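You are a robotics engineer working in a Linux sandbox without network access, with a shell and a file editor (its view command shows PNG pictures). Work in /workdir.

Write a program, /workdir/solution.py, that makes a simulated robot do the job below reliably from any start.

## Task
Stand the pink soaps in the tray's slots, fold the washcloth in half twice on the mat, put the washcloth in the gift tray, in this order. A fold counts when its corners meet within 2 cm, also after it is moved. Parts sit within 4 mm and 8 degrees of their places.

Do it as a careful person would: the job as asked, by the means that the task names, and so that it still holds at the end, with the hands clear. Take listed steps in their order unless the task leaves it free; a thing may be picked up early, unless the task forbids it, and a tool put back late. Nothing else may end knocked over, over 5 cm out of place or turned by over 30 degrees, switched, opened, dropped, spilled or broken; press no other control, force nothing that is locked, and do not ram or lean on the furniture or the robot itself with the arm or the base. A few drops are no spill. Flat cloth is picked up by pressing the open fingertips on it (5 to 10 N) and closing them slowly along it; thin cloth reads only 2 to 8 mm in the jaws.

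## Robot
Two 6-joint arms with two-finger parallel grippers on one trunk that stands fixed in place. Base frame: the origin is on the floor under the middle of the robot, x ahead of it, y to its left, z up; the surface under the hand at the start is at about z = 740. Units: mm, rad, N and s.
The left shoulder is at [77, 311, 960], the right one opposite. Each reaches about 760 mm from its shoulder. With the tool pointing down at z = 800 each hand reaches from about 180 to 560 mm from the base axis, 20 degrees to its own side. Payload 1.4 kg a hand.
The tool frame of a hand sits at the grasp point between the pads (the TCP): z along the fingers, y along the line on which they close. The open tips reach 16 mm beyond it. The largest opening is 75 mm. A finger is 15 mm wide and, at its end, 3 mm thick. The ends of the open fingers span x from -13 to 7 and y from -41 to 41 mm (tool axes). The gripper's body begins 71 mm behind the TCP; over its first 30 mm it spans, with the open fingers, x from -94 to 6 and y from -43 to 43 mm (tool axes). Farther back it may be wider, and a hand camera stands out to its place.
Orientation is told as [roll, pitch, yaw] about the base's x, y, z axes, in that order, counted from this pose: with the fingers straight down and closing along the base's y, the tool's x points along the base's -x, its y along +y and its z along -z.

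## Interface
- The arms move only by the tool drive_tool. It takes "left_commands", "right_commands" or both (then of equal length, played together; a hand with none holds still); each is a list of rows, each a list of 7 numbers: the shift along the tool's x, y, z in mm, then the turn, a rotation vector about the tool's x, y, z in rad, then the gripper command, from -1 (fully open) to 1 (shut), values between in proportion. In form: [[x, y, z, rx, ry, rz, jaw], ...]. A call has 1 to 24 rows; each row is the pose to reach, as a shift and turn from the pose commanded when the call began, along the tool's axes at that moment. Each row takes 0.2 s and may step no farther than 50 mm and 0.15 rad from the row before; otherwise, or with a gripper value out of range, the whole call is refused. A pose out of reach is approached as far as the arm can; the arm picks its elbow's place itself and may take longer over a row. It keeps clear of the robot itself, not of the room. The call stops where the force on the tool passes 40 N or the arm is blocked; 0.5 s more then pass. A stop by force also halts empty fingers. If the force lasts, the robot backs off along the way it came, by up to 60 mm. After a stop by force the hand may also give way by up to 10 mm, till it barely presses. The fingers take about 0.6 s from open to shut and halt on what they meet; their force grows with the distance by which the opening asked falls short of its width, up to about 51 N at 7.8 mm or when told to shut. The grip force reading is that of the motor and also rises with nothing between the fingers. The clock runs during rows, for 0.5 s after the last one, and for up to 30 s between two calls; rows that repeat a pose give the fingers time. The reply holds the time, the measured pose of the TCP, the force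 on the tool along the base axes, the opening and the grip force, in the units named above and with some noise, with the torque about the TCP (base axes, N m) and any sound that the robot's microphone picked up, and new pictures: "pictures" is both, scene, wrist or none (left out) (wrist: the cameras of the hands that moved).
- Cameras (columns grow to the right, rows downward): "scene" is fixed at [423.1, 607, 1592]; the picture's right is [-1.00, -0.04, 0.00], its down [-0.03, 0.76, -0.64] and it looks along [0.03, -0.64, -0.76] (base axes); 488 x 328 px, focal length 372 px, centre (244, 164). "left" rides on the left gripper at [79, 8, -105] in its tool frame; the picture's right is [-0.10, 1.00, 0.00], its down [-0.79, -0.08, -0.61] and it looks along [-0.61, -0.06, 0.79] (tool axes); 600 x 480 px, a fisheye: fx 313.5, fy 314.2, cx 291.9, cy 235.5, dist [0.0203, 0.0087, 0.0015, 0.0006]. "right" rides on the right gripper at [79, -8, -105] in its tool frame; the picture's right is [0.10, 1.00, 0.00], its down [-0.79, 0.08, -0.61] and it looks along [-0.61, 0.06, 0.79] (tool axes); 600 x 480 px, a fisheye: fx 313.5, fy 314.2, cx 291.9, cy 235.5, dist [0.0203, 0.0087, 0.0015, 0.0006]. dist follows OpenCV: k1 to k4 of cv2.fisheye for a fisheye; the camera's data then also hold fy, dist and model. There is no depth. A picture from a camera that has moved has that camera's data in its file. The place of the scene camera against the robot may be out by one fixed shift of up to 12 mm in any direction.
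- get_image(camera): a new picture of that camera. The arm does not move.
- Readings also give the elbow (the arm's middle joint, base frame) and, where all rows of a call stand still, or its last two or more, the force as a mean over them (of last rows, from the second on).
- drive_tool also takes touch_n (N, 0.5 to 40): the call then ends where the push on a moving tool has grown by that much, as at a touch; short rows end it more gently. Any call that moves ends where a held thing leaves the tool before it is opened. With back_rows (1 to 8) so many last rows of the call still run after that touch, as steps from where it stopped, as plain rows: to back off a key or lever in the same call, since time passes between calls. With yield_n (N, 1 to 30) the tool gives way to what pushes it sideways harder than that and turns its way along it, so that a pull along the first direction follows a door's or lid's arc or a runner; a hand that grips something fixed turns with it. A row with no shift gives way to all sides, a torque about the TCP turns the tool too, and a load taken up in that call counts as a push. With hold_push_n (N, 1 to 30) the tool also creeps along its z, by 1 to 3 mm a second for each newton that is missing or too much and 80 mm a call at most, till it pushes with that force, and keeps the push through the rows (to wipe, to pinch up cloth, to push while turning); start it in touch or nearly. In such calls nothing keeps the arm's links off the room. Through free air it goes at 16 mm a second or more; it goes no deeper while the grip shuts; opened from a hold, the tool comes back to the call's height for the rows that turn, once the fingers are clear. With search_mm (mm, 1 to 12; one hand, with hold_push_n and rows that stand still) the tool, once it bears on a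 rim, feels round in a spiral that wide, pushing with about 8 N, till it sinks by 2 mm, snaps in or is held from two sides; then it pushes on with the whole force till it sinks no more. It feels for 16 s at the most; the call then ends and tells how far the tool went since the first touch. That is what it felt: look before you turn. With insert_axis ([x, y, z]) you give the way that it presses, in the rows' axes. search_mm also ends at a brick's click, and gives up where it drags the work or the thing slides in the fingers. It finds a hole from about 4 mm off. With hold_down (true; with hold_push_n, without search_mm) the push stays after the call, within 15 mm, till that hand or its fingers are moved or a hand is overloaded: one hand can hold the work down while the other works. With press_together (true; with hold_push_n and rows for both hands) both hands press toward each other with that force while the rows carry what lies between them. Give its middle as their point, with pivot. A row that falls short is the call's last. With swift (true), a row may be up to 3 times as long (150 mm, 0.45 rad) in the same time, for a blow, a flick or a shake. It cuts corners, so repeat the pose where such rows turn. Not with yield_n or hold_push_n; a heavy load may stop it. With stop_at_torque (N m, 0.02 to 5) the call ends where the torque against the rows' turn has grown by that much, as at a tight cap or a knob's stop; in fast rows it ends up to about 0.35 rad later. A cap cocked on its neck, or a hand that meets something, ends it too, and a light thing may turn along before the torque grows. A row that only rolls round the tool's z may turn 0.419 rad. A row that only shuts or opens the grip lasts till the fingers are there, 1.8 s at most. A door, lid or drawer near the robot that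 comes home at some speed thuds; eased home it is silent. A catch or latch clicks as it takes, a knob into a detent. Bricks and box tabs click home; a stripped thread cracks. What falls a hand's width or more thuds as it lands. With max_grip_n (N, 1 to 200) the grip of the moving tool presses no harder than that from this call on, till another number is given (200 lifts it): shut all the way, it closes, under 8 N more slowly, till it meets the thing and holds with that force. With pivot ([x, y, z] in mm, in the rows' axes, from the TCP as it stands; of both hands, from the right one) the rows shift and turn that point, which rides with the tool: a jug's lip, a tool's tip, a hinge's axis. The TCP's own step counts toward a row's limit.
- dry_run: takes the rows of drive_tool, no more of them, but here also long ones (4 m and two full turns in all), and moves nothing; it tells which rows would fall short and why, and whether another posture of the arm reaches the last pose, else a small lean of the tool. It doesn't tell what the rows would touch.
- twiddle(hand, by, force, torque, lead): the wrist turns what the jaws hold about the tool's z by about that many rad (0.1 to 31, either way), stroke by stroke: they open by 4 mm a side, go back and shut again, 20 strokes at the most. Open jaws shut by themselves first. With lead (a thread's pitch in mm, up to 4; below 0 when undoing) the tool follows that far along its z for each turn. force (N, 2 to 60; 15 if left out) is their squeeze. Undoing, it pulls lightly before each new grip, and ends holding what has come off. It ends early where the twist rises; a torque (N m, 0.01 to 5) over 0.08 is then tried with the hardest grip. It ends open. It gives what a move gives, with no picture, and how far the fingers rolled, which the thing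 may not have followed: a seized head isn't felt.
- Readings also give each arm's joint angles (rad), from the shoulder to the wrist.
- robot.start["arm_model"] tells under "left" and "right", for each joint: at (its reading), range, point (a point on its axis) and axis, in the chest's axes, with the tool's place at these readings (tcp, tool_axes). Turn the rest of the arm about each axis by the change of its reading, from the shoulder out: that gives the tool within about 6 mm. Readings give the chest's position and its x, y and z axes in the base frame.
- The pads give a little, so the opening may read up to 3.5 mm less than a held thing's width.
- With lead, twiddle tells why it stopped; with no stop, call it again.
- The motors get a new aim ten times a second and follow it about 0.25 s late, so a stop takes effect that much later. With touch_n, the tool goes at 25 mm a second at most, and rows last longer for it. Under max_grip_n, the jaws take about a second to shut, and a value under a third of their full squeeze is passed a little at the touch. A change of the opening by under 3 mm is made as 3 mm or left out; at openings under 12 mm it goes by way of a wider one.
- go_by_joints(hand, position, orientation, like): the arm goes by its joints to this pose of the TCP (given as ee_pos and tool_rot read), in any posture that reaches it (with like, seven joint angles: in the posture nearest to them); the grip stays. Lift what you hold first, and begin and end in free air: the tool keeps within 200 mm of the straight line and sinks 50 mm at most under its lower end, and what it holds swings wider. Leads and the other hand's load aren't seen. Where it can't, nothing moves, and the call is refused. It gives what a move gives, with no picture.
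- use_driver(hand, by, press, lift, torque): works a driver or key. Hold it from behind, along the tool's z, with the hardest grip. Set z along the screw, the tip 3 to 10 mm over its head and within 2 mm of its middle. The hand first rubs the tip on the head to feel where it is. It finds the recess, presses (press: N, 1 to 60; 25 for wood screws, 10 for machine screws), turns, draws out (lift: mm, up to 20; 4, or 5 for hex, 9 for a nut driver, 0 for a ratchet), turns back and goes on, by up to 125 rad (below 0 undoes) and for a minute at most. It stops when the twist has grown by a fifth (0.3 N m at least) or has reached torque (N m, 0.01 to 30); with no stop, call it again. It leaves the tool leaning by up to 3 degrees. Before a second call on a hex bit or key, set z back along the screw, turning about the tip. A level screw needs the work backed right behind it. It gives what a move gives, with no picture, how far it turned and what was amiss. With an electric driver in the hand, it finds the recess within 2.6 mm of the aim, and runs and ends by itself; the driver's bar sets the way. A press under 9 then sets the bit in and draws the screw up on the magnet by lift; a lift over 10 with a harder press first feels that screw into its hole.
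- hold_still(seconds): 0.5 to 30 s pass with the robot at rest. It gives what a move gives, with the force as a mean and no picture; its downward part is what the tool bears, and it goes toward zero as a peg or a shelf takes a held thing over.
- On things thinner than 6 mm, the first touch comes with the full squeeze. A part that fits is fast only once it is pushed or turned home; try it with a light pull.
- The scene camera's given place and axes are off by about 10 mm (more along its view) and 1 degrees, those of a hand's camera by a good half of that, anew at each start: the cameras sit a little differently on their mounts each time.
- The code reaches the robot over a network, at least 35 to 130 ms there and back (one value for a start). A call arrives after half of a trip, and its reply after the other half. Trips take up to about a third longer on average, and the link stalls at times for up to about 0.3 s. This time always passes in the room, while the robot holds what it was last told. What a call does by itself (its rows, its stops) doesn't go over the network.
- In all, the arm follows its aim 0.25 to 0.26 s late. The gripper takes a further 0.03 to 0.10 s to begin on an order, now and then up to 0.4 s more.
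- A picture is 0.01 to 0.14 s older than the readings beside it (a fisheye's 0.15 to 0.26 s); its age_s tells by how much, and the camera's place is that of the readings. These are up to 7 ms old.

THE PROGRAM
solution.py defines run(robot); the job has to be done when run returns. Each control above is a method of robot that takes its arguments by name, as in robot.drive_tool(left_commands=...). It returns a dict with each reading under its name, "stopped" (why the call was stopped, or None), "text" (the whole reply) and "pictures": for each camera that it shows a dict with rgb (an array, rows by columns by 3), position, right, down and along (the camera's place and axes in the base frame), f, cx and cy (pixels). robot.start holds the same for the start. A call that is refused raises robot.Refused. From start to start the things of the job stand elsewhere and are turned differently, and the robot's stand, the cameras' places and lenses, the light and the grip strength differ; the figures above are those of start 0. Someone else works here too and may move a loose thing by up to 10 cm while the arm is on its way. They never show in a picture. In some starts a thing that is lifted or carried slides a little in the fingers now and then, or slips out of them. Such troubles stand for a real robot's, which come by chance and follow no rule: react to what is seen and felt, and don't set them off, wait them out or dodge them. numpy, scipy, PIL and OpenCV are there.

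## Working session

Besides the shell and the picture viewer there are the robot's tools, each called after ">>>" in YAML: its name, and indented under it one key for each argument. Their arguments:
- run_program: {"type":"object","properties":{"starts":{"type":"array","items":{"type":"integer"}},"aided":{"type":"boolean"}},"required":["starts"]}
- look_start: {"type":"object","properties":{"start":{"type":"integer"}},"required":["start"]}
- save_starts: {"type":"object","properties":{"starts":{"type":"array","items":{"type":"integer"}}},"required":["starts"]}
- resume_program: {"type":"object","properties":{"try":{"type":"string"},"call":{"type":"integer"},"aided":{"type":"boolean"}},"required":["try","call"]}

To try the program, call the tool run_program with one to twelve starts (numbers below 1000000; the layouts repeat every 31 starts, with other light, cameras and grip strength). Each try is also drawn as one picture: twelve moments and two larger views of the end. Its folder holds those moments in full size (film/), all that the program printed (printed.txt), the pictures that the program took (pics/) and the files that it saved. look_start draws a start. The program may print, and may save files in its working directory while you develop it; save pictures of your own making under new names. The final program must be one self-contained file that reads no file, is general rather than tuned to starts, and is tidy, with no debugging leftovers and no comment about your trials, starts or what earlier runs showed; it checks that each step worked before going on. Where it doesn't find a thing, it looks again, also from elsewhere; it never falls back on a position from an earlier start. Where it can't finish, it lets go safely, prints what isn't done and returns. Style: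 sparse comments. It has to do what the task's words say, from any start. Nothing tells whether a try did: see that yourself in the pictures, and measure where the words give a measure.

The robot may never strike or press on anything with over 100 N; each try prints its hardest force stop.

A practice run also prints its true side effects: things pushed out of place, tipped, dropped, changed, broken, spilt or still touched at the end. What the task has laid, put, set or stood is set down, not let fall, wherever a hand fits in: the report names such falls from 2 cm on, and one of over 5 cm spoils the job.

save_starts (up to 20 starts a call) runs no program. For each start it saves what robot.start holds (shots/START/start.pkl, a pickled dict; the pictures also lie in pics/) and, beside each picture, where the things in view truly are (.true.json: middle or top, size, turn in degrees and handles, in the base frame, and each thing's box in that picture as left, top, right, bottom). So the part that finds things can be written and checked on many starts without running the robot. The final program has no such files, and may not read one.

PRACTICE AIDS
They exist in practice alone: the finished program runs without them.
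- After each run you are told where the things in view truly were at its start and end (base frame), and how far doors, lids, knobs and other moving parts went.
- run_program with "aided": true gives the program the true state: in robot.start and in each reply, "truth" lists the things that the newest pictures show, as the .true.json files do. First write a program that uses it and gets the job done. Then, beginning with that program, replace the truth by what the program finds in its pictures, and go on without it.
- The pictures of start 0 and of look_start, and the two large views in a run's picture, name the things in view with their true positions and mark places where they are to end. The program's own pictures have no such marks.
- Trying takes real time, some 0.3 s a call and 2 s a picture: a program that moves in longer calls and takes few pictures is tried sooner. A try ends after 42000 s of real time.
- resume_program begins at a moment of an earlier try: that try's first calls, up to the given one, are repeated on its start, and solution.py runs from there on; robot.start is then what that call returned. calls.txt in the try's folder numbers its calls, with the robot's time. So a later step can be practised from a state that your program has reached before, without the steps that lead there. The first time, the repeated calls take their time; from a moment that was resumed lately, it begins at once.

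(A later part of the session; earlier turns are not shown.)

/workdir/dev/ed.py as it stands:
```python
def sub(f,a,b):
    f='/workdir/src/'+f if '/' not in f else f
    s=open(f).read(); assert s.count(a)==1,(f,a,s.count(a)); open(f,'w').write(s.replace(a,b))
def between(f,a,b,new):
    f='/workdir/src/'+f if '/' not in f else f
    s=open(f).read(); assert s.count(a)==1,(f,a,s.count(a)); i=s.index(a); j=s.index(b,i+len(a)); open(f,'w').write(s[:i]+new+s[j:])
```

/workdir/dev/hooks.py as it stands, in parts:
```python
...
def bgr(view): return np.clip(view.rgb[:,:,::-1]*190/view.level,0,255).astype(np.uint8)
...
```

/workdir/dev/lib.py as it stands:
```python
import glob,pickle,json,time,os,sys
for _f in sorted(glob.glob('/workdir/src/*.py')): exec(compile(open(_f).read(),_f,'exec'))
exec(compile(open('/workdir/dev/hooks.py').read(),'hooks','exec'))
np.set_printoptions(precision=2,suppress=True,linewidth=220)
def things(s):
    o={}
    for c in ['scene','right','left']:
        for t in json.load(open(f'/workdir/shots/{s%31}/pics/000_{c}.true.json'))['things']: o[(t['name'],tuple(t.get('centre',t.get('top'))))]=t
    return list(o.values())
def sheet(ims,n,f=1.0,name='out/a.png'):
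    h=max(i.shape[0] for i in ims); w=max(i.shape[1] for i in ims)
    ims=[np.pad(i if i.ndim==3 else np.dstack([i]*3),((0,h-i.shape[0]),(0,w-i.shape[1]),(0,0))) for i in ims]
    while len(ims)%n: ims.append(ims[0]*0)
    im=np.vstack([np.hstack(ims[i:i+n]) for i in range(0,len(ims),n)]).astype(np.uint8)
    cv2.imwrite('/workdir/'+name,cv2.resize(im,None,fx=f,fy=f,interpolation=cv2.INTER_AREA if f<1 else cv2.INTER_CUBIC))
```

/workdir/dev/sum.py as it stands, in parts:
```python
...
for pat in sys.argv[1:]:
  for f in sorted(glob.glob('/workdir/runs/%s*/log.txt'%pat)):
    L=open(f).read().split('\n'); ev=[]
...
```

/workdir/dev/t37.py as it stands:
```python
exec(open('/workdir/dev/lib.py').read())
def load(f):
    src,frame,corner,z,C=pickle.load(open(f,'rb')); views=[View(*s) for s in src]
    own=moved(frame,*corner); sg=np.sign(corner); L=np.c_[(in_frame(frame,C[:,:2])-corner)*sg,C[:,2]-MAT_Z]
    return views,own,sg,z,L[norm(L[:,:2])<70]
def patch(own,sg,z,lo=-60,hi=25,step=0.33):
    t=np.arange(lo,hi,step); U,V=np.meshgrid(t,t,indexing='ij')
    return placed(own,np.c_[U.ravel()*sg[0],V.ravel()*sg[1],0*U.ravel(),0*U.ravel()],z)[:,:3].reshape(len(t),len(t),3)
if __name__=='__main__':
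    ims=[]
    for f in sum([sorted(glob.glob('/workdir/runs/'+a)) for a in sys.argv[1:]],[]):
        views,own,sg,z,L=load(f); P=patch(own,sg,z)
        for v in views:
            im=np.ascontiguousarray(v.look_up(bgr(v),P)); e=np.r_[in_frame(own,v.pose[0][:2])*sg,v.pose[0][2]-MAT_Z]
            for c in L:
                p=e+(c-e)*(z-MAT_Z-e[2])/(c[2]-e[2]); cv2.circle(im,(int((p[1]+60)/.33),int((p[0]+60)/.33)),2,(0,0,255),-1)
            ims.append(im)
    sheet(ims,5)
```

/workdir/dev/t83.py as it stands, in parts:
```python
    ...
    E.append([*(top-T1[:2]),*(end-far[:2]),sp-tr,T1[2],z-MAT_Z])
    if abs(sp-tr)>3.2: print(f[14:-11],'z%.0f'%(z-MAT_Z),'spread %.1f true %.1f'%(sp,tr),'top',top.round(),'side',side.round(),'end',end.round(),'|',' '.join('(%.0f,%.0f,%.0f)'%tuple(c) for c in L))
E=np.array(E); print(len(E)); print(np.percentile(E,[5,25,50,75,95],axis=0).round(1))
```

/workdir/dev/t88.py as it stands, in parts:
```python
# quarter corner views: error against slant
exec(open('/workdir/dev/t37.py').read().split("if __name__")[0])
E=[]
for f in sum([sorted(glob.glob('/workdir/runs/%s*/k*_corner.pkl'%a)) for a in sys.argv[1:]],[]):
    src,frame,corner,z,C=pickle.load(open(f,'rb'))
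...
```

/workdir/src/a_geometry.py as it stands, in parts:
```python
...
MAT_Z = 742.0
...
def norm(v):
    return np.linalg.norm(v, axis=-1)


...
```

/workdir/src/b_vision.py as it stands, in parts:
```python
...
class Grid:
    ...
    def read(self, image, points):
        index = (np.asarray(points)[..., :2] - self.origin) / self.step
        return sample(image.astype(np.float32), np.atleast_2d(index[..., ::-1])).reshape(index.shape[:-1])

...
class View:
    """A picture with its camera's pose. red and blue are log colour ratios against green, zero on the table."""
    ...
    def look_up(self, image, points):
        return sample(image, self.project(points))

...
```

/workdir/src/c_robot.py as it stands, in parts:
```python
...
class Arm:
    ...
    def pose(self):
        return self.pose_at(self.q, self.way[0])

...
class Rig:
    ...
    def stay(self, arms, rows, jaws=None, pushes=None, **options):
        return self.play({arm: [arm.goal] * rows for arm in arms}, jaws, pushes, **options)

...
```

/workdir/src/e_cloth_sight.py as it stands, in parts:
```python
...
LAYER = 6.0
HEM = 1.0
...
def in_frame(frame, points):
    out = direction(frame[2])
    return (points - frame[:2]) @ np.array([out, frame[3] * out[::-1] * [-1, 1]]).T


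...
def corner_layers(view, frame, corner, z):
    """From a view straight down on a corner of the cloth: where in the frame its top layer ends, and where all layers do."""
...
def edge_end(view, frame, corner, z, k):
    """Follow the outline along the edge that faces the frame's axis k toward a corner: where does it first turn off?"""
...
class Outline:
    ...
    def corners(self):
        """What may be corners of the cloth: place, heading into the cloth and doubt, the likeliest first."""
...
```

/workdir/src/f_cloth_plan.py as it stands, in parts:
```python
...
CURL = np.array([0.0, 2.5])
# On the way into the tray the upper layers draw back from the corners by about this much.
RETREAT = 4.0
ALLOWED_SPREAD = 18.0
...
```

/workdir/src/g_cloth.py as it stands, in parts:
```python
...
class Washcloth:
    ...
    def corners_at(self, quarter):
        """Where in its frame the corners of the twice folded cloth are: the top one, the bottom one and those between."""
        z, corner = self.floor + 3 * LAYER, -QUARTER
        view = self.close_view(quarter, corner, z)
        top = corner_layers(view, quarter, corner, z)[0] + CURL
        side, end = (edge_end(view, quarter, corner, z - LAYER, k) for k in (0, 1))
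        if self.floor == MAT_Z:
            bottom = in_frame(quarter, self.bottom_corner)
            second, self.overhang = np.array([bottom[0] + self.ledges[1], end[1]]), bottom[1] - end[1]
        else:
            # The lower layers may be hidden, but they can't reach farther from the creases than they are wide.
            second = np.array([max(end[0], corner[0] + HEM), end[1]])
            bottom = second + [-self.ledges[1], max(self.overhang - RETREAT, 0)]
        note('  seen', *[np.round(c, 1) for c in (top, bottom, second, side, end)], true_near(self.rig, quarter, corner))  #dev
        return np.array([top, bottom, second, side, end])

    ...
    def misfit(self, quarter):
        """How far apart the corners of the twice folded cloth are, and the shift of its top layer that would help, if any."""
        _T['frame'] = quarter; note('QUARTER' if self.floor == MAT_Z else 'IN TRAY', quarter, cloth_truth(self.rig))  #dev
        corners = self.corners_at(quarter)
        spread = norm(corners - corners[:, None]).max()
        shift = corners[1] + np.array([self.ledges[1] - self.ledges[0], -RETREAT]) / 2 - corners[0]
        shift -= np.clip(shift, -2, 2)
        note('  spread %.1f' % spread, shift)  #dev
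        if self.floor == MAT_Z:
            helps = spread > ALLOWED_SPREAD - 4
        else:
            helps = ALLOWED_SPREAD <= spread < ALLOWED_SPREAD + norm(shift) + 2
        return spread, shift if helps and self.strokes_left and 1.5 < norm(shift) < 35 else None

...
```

```bash
cd /workdir && cat > dev/t90.py <<'EOF'
# in-tray corner views: readings and truth
exec(open('/workdir/dev/t37.py').read().split("if __name__")[0])
import re
ims=[];rows=[]
for d in sum([sorted(glob.glob('/workdir/runs/%s*/'%a)) for a in sys.argv[1:]],[]):
  for f in sorted(glob.glob(d+'k*_corner.pkl')):
    src,frame,corner,z,C=pickle.load(open(f,'rb'))
    if C is None or abs(corner[1])>100 or abs(z-MAT_Z-18)<0.01: continue
    view=View(*src[0]); L=np.c_[in_frame(frame,C[:,:2]),C[:,2]-MAT_Z]; L=L[np.argsort(L[:,2])]
    try:
        top,(side,end)=corner_layers(view,frame,corner,z)[0],(edge_end(view,frame,corner,z-LAYER,k) for k in (0,1))
    except Surprise as s: top=side=end=np.zeros(2)
    span=norm(L[:,None,:2]-L[:,:2]).max()
    print(f[14:-11].replace('_start','_'),'top',top.round(),'side',side.round(),'end',end.round(),'|',' '.join('(%.0f,%.0f,%.0f)'%tuple(c) for c in L),'span %.1f'%span)
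    views,own,sg,z,L=load(f); P=patch(own,sg,z,-45,25,0.3); v=views[0]
    im=np.ascontiguousarray(v.look_up(bgr(v),P)); e=np.r_[in_frame(own,v.pose[0][:2])*sg,v.pose[0][2]-MAT_Z]
    for c in L:
        p=e+(c-e)*(z-MAT_Z-e[2])/(c[2]-e[2]); cv2.circle(im,(int((p[1]+45)/.3),int((p[0]+45)/.3)),2,(0,0,255),-1)
    cv2.putText(im,f[14:-11].replace('_start','_'),(2,12),0,0.4,(0,0,0),1)
    ims.append(im)
sheet(ims,min(7,len(ims)))
EOF
python3 dev/t90.py 079 080 081 082 084
```

```text
079_55/k108 top [-64. -62.] side [-67. -71.] end [-67. -71.] | (-60,-61,8) (-67,-71,14) (-66,-72,19) (-65,-62,34) span 11.7
079_62/k072 top [-75. -56.] side [-77. -62.] end [-71. -71.] | (-55,-64,8) (-69,-72,11) (-75,-64,17) (-73,-57,28) span 20.1
079_64/k071 top [-61. -61.] side [-66. -69.] end [-66. -69.] | (-64,-73,8) (-67,-60,8) (-64,-70,17) (-59,-65,25) span 13.4
079_71/k058 top [-68. -64.] side [-68. -73.] end [-69. -73.] | (-69,-61,9) (-67,-72,17) (-68,-73,22) (-65,-64,33) span 12.2
079_77/k073 top [-63. -58.] side [-67. -64.] end [-63. -73.] | (-67,-67,10) (-62,-74,20) (-66,-62,24) (-60,-57,35) span 16.6
080_86/k060 top [-68. -60.] side [-76. -56.] end [-68. -67.] | (-76,-59,8) (-64,-68,11) (-68,-68,22) (-66,-61,31) span 15.3
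080_93/k158 top [-72. -60.] side [-74. -58.] end [-64. -68.] | (-60,-68,8) (-61,-70,13) (-63,-62,29) (-70,-60,37) span 13.5
080_99/k076 top [-73. -57.] side [-73. -64.] end [-68. -66.] | (-75,-66,7) (-71,-70,13) (-68,-70,25) (-75,-59,29) span 13.5
081_42/k028 top [-85. -51.] side [-86. -50.] end [-78. -63.] | (-71,-66,8) (-67,-66,19) (-74,-64,25) (-81,-52,32) span 19.7
082_32/k072 top [-69. -58.] side [-71. -54.] end [-64. -72.] | (-70,-60,8) (-63,-73,14) (-67,-64,22) (-68,-54,33) span 19.4
082_32/k073 top [-68. -71.] side [-67. -80.] end [-61. -87.] | (-67,-74,8) (-60,-88,14) (-63,-79,22) (-64,-70,33) span 18.9
082_32/k074 top [-59. -87.] side [-62. -87.] end [-58. -96.] | (-61,-89,8) (-53,-100,14) (-56,-95,22) (-57,-85,34) span 15.8
082_32/k075 top [-60. -97.] side [-59. -99.] end [ -43. -100.] | (-59,-95,8) (-54,-99,12) (-54,-97,21) (-55,-90,36) span 8.9
082_32/k111 top [-42. -68.] side [-67. -64.] end [-49. -82.] | (-64,-62,10) (-52,-69,17) (-45,-80,20) (-37,-67,28) span 27.1
082_32/k112 top [-41. -78.] side [-65. -74.] end [-47. -92.] | (-64,-74,10) (-52,-81,18) (-44,-91,20) (-37,-78,28) span 27.1
082_32/k113 top [0. 0.] side [0. 0.] end [0. 0.] | (-65,-85,10) (-52,-93,18) (-44,-103,20) (-38,-89,28) span 27.3
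082_32/k116 top [-46. -67.] side [-69. -59.] end [-53. -79.] | (-67,-58,10) (-55,-67,18) (-48,-78,20) (-41,-65,28) span 27.3
082_32/k117 top [-44. -77.] side [-70. -69.] end [-52. -88.] | (-68,-68,10) (-56,-76,18) (-49,-87,20) (-42,-75,28) span 27.1
082_32/k118 top [-47. -81.] side [-72. -75.] end [-54. -94.] | (-71,-75,10) (-59,-83,18) (-51,-92,20) (-44,-80,29) span 27.3
082_32/k119 top [0. 0.] side [0. 0.] end [0. 0.] | (-70,-86,10) (-58,-93,19) (-49,-102,21) (-45,-89,28) span 26.6
082_32/k123 top [-50. -66.] side [-74. -60.] end [-55. -79.] | (-71,-59,10) (-60,-68,19) (-53,-78,21) (-47,-65,28) span 26.6
082_32/k124 top [-49. -76.] side [-72. -69.] end [-54. -88.] | (-70,-69,10) (-58,-78,18) (-50,-87,20) (-46,-75,30) span 27.2
082_32/k125 top [-47. -82.] side [-71. -78.] end [-49. -93.] | (-69,-78,11) (-56,-88,18) (-47,-95,20) (-44,-82,32) span 27.7
082_32/k126 top [-50. -78.] side [-73. -81.] end [-49. -96.] | (-68,-83,10) (-55,-92,18) (-46,-99,19) (-41,-87,34) span 27.5
082_32/k152 top [-72. -51.] side [-78. -59.] end [-70. -71.] | (-79,-60,8) (-72,-67,15) (-71,-52,28) (-68,-70,35) span 18.9
082_32/k153 top [-67. -75.] side [-74. -83.] end [-59. -92.] | (-76,-83,8) (-70,-87,15) (-67,-76,29) (-63,-87,38) span 13.0
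082_32/k154 top [0. 0.] side [0. 0.] end [0. 0.] | (-74,-84,8) (-69,-85,14) (-65,-81,31) (-62,-86,42) span 12.0
082_32/k157 top [-77. -44.] side [-83. -52.] end [-84. -51.] | (-84,-52,8) (-79,-53,14) (-76,-48,31) (-72,-53,42) span 12.0
082_39/k071 top [-73. -47.] side [-76. -58.] end [-77. -58.] | (-71,-59,8) (-68,-62,15) (-75,-59,30) (-75,-49,32) span 15.0
082_39/k072 top [-62. -57.] side [-64. -69.] end [-65. -69.] | (-62,-69,9) (-60,-73,15) (-67,-71,30) (-66,-59,32) span 15.0
082_39/k073 top [-67. -69.] side [-70. -81.] end [-69. -80.] | (-65,-80,9) (-62,-83,16) (-69,-82,30) (-70,-69,32) span 16.1
082_39/k074 top [-69. -74.] side [-70. -86.] end [-71. -86.] | (-66,-85,9) (-63,-87,14) (-69,-86,30) (-72,-75,32) span 14.6
082_50/k063 top [-79. -59.] side [-79. -54.] end [-59. -72.] | (-69,-71,8) (-60,-76,16) (-71,-70,17) (-79,-58,29) span 26.1
082_50/k064 top [-56. -74.] side [-56. -71.] end [-37. -88.] | (-48,-86,8) (-39,-89,16) (-50,-83,18) (-58,-73,29) span 25.2
082_50/k065 top [-36. -84.] side [-36. -84.] end [-29. -94.] | (-29,-97,9) (-20,-101,16) (-30,-96,18) (-37,-87,30) span 22.2
082_50/k066 top [-31. -97.] side [-28. -99.] end [ -27. -100.] | (-27,-102,9) (-20,-102,16) (-27,-101,21) (-32,-95,31) span 13.9
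082_50/k094 top [-72. -65.] side [-72. -72.] end [-72. -72.] | (-76,-63,7) (-72,-73,11) (-73,-74,18) (-73,-68,30) span 11.7
084_128/k115 top [-67. -59.] side [-75. -65.] end [-68. -69.] | (-76,-69,7) (-69,-73,16) (-66,-60,18) (-67,-62,28) span 13.0
084_131/k059 top [-61. -62.] side [-84. -54.] end [-73. -70.] | (-84,-57,10) (-73,-73,16) (-66,-72,21) (-59,-65,27) span 26.0
084_131/k062 top [-61. -61.] side [-81. -55.] end [-71. -71.] | (-82,-58,10) (-71,-74,16) (-63,-71,20) (-59,-65,27) span 24.0
084_131/k065 top [0. 0.] side [0. 0.] end [0. 0.] | (-82,-57,10) (-73,-73,17) (-65,-71,21) (-63,-64,27) span 21.9
084_131/k068 top [0. 0.] side [0. 0.] end [0. 0.] | (-82,-57,10) (-74,-73,17) (-66,-71,21) (-63,-64,27) span 21.9
084_131/k071 top [-67. -64.] side [-84. -58.] end [-76. -74.] | (-83,-60,10) (-74,-76,17) (-67,-74,21) (-64,-67,27) span 21.9
084_131/k074 top [-61. -64.] side [-78. -54.] end [-71. -70.] | (-79,-58,11) (-70,-73,17) (-63,-72,22) (-61,-66,27) span 21.9
084_136/k102 top [-72. -57.] side [-72. -69.] end [-72. -69.] | (-69,-69,11) (-61,-68,16) (-69,-68,22) (-69,-56,34) span 13.6
084_147/k050 top [-66. -62.] side [-74. -64.] end [-65. -72.] | (-65,-64,6) (-60,-74,10) (-69,-67,16) (-64,-62,31) span 12.6
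084_149/k060 top [-68. -58.] side [-68. -69.] end [-68. -69.] | (-62,-70,8) (-53,-73,13) (-65,-71,17) (-64,-56,30) span 20.0
```

View /workdir/out/a.png

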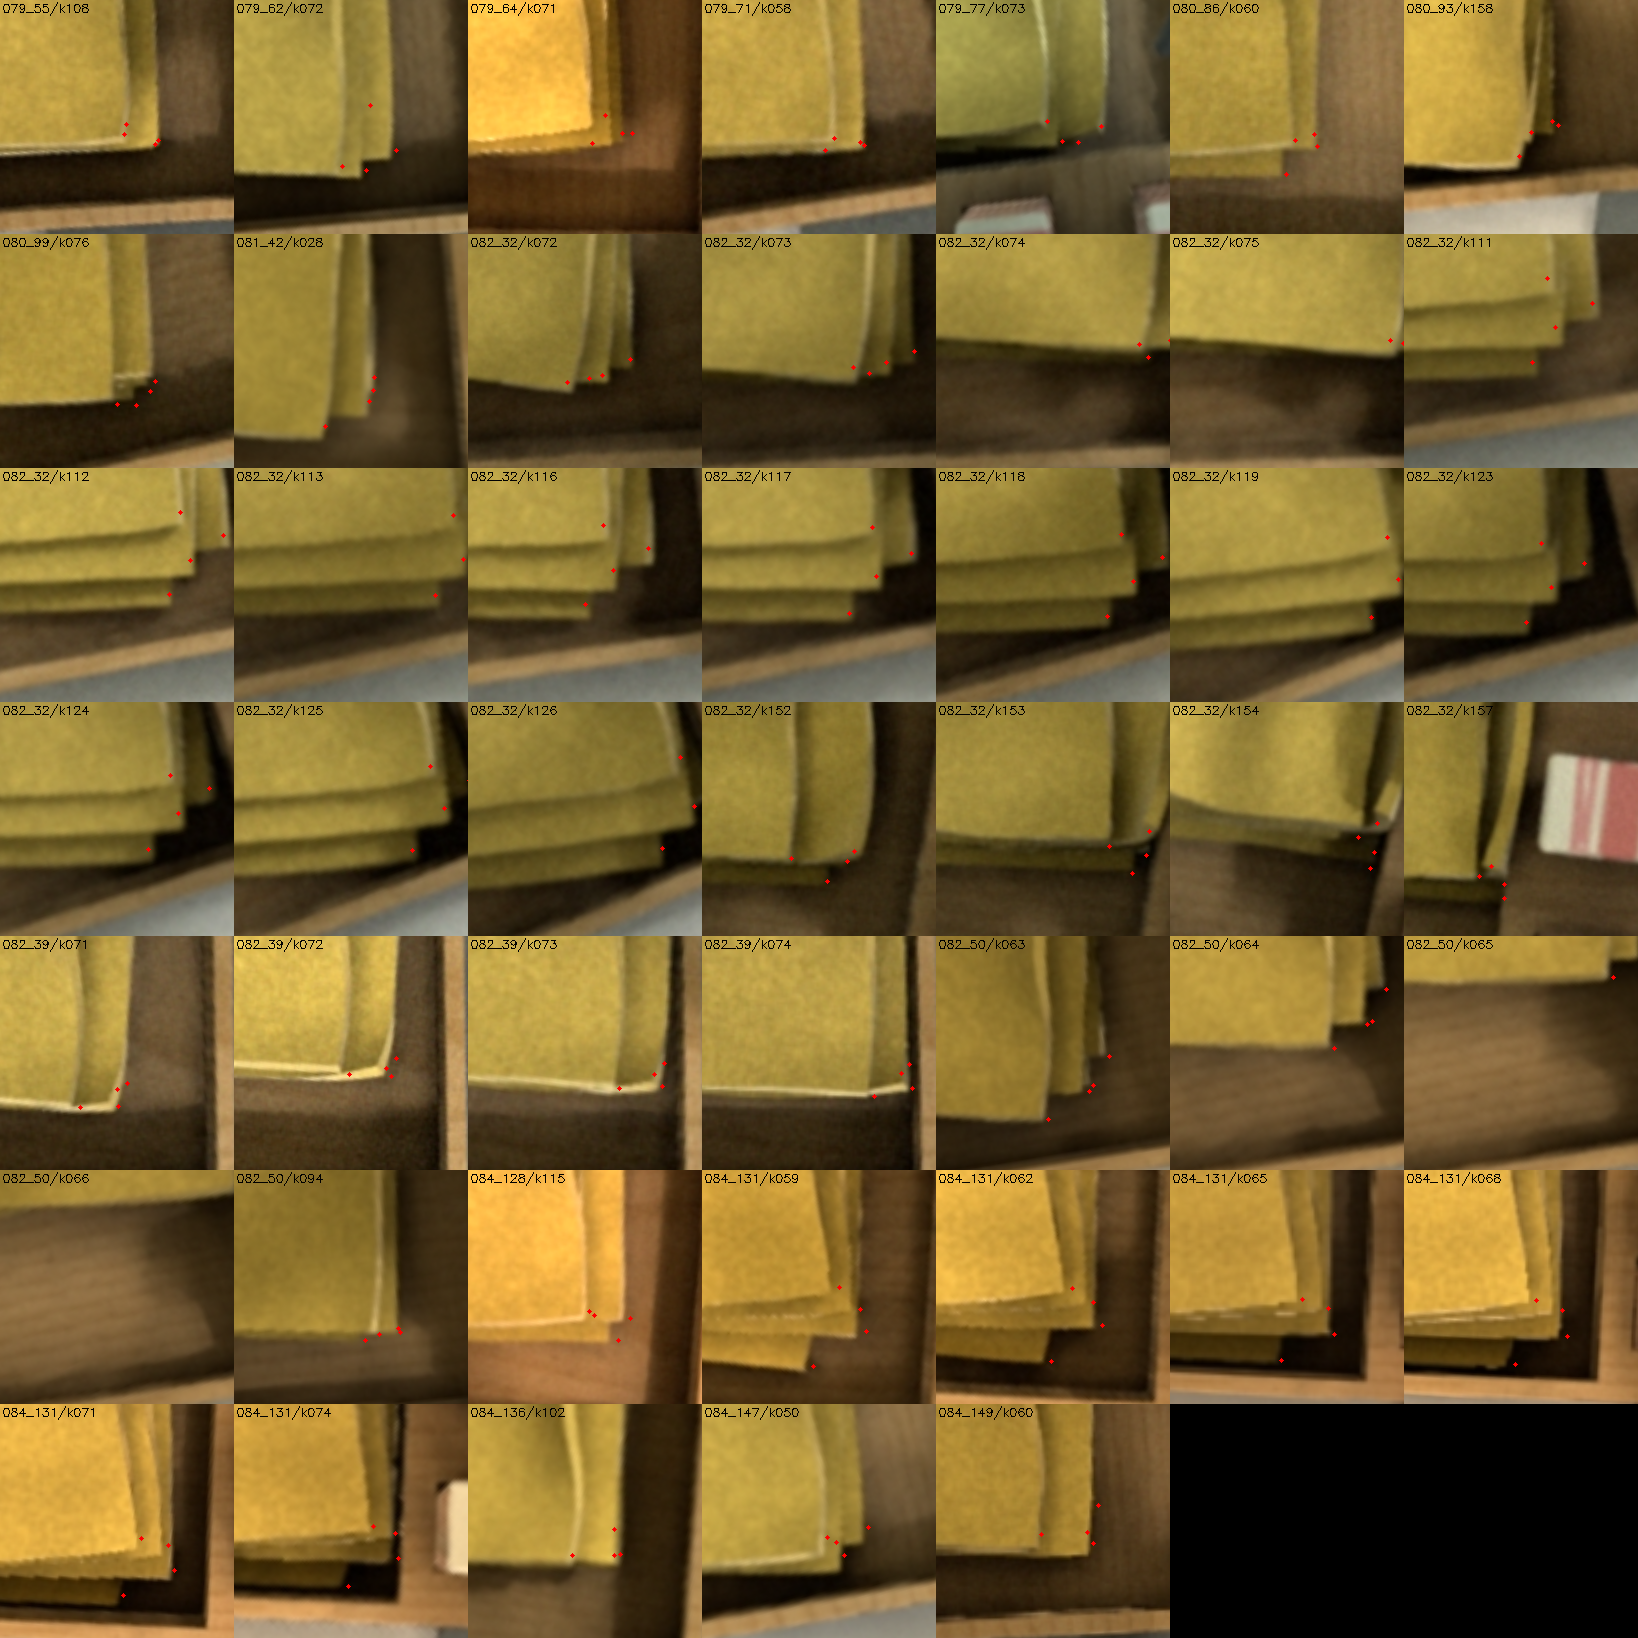

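```bash
cd /workdir && cat > dev/t91.py <<'EOF'
# corners at STOW and first IN TRAY, relative to the second layer
import glob,re,sys,numpy as np
np.set_printoptions(precision=1,suppress=True,linewidth=200)
def C(l): return np.array(re.findall(r'\((-?\d+),(-?\d+),(-?\d+)\)',l),float)
R=[]
for f in sum([sorted(glob.glob('/workdir/runs/%s*/log.txt'%a)) for a in sys.argv[1:]],[]):
    st=None
    for l in open(f):
        if '] FOLD 2' in l and len(C(l))==4:
            h=C(l); stay=np.argsort(h[:,1]); a,b=stay[:2],stay[2:]
            B,Tr=a[np.argsort(h[a,2])]; T1,T2=b[np.argsort(h[b,2])]; order=[B,Tr,T2,T1]
        if '] STOW' in l: st=C(l)
        if '] IN TRAY' in l and st is not None:
            t=C(l)[order,:2]; s=st[order,:2]; st=None
            sp=lambda c:np.linalg.norm(c[:,None]-c,axis=2).max()
            r=np.r_[(s-s[1])[[0,2,3]].ravel(),(t-t[1])[[0,2,3]].ravel(),sp(s),sp(t)]; R.append(r)
            print(f.split('/')[-2][:3],f.split('/')[-2][9:].ljust(3),'mat B,T2,T1',r[:6].astype(int),'change',(r[6:12]-r[:6]).astype(int),r[12:])
R=np.array(R); print('mean',R[:,:6].mean(0),(R[:,6:12]-R[:,:6]).mean(0),'sd',R[:,:6].std(0),(R[:,6:12]-R[:,:6]).std(0))
EOF
python3 dev/t91.py 074 075 079 080 081 082 084
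```

```text
075 34  mat B,T2,T1 [-5  8  1  1  1 16] change [ 4 -5  4  4  5  2] [16. 19.]
075 37  mat B,T2,T1 [ 1  4  3  0 -1 13] change [ 0 -1 -7  4 -6  2] [13.6 16.6]
075 45  mat B,T2,T1 [ 1  7 -1  5 -1 14] change [-9  2  0  2  5  3] [14.  17.5]
075 53  mat B,T2,T1 [ 1  4  5 -4  2  8] change [ 2 -6 -1 -3 -2  0] [12.4 15.5]
079 55  mat B,T2,T1 [ 5 12  0  3 -1 16] change [ 2 -2  1 -4  3 -7] [16.  12.5]
079 62  mat B,T2,T1 [15 13 -5 14 -2 16] change [-1 -5 -1 -6 -2 -1] [20. 20.]
079 64  mat B,T2,T1 [-5 11 -5  8 -4 11] change [ 2  2  5 -5  9 -3] [12.1 13.3]
079 71  mat B,T2,T1 [-2 14 -1 -1  4  5] change [ 0 -3  0  0 -2  3] [15. 12.]
079 77  mat B,T2,T1 [-4  9 -5 10 -2 14] change [-1 -2  1  2  4  3] [14.1 17.1]
080 86  mat B,T2,T1 [-11   9  -6  -1  -3   8] change [-1  0  2  1  1 -1] [14.2 15. ]
080 93  mat B,T2,T1 [-4 10  1  6 -5  8] change [ 5 -8 -3  2 -4  2] [10.8 13.5]
080 99  mat B,T2,T1 [-10  13   0   2  -5   9] change [ 6 -9  3 -2  1  2] [16.4 13. ]
081 42  mat B,T2,T1 [-5  8 -5  2 -3  8] change [  1  -8  -2   0 -11   6] [ 9.4 19.8]
082 32  mat B,T2,T1 [-8 12 -4  8 -2 11] change [ 1  1  0  1 -3  8] [14.4 19.6]
082 32  mat B,T2,T1 [ -6  12 -10   8   1  13] change [-13   6   3   3   7   0] [13.4 27.5]
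082 32  mat B,T2,T1 [2 7 0 1 3 8] change [-9  0  4 -4 -2  7] [ 8.5 18.2]
082 39  mat B,T2,T1 [-5  8 -4 -1 -2  8] change [ 2 -5 -3  4 -5  5] [ 9.4 14.8]
082 50  mat B,T2,T1 [ -7  11 -11   7 -10  10] change [-2 -6  0 -1 -9  8] [14.1 26.2]
082 50  mat B,T2,T1 [-2 14 -3  0 -4 11] change [-2 -4  2 -1  3 -6] [14.1 11.4]
084 128 mat B,T2,T1 [-6 10 -3 11 -1 13] change [-1 -6  6  2  3 -2] [13.  13.5]
084 131 mat B,T2,T1 [-6 10  0  5  5 10] change [-5  6  7 -4  9 -2] [11.7 26.2]
084 136 mat B,T2,T1 [-8 11 -8 -2 -8 10] change [  0 -12   0   2   0   2] [13.6 14.4]
084 147 mat B,T2,T1 [-4 11 -9  9 -1 11] change [-1 -1  0 -2 -3  1] [12.7 12.6]
084 149 mat B,T2,T1 [-9 10 -9  0 -3 11] change [ 0 -7 -3  2 -8  6] [13.5 20.2]
mean [-3.4  9.9 -3.3  3.8 -1.8 10.9] [-0.8 -3.   0.8 -0.1 -0.3  1.6] sd [5.5 2.7 4.1 4.7 3.4 2.9] [4.3 4.5 3.2 3.  5.3 3.9]
```

```bash
cd /workdir && cat > /tmp/ed2.py <<'EOF'
exec(open('dev/ed.py').read())
f='src/g_cloth.py'
sub(f,"second = np.array([max(end[0], corner[0] + HEM), end[1]])","second = np.array([max(end[0], corner[0] + HEM + self.ledges[1] / 2), end[1]])")
sub(f,"np.array([self.ledges[1] - self.ledges[0], -RETREAT]) / 2 - corners[0]","[(self.ledges[1] - self.ledges[0]) / 2, -RETREAT] - corners[0]")
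sub(f,"helps = spread > ALLOWED_SPREAD - 4","helps = spread > ALLOWED_SPREAD - RETREAT")
sub('src/f_cloth_plan.py',"# On the way into the tray the upper layers draw back from the corners by about this much.","# On the way into the tray the top layer draws back from the bottom corner by about this much.")
sub('src/f_cloth_plan.py',"RETREAT = 4.0","RETREAT = 4.5")
EOF
python3 /tmp/ed2.py && python3 dev/build.py dev
```

```text
(no output)
```

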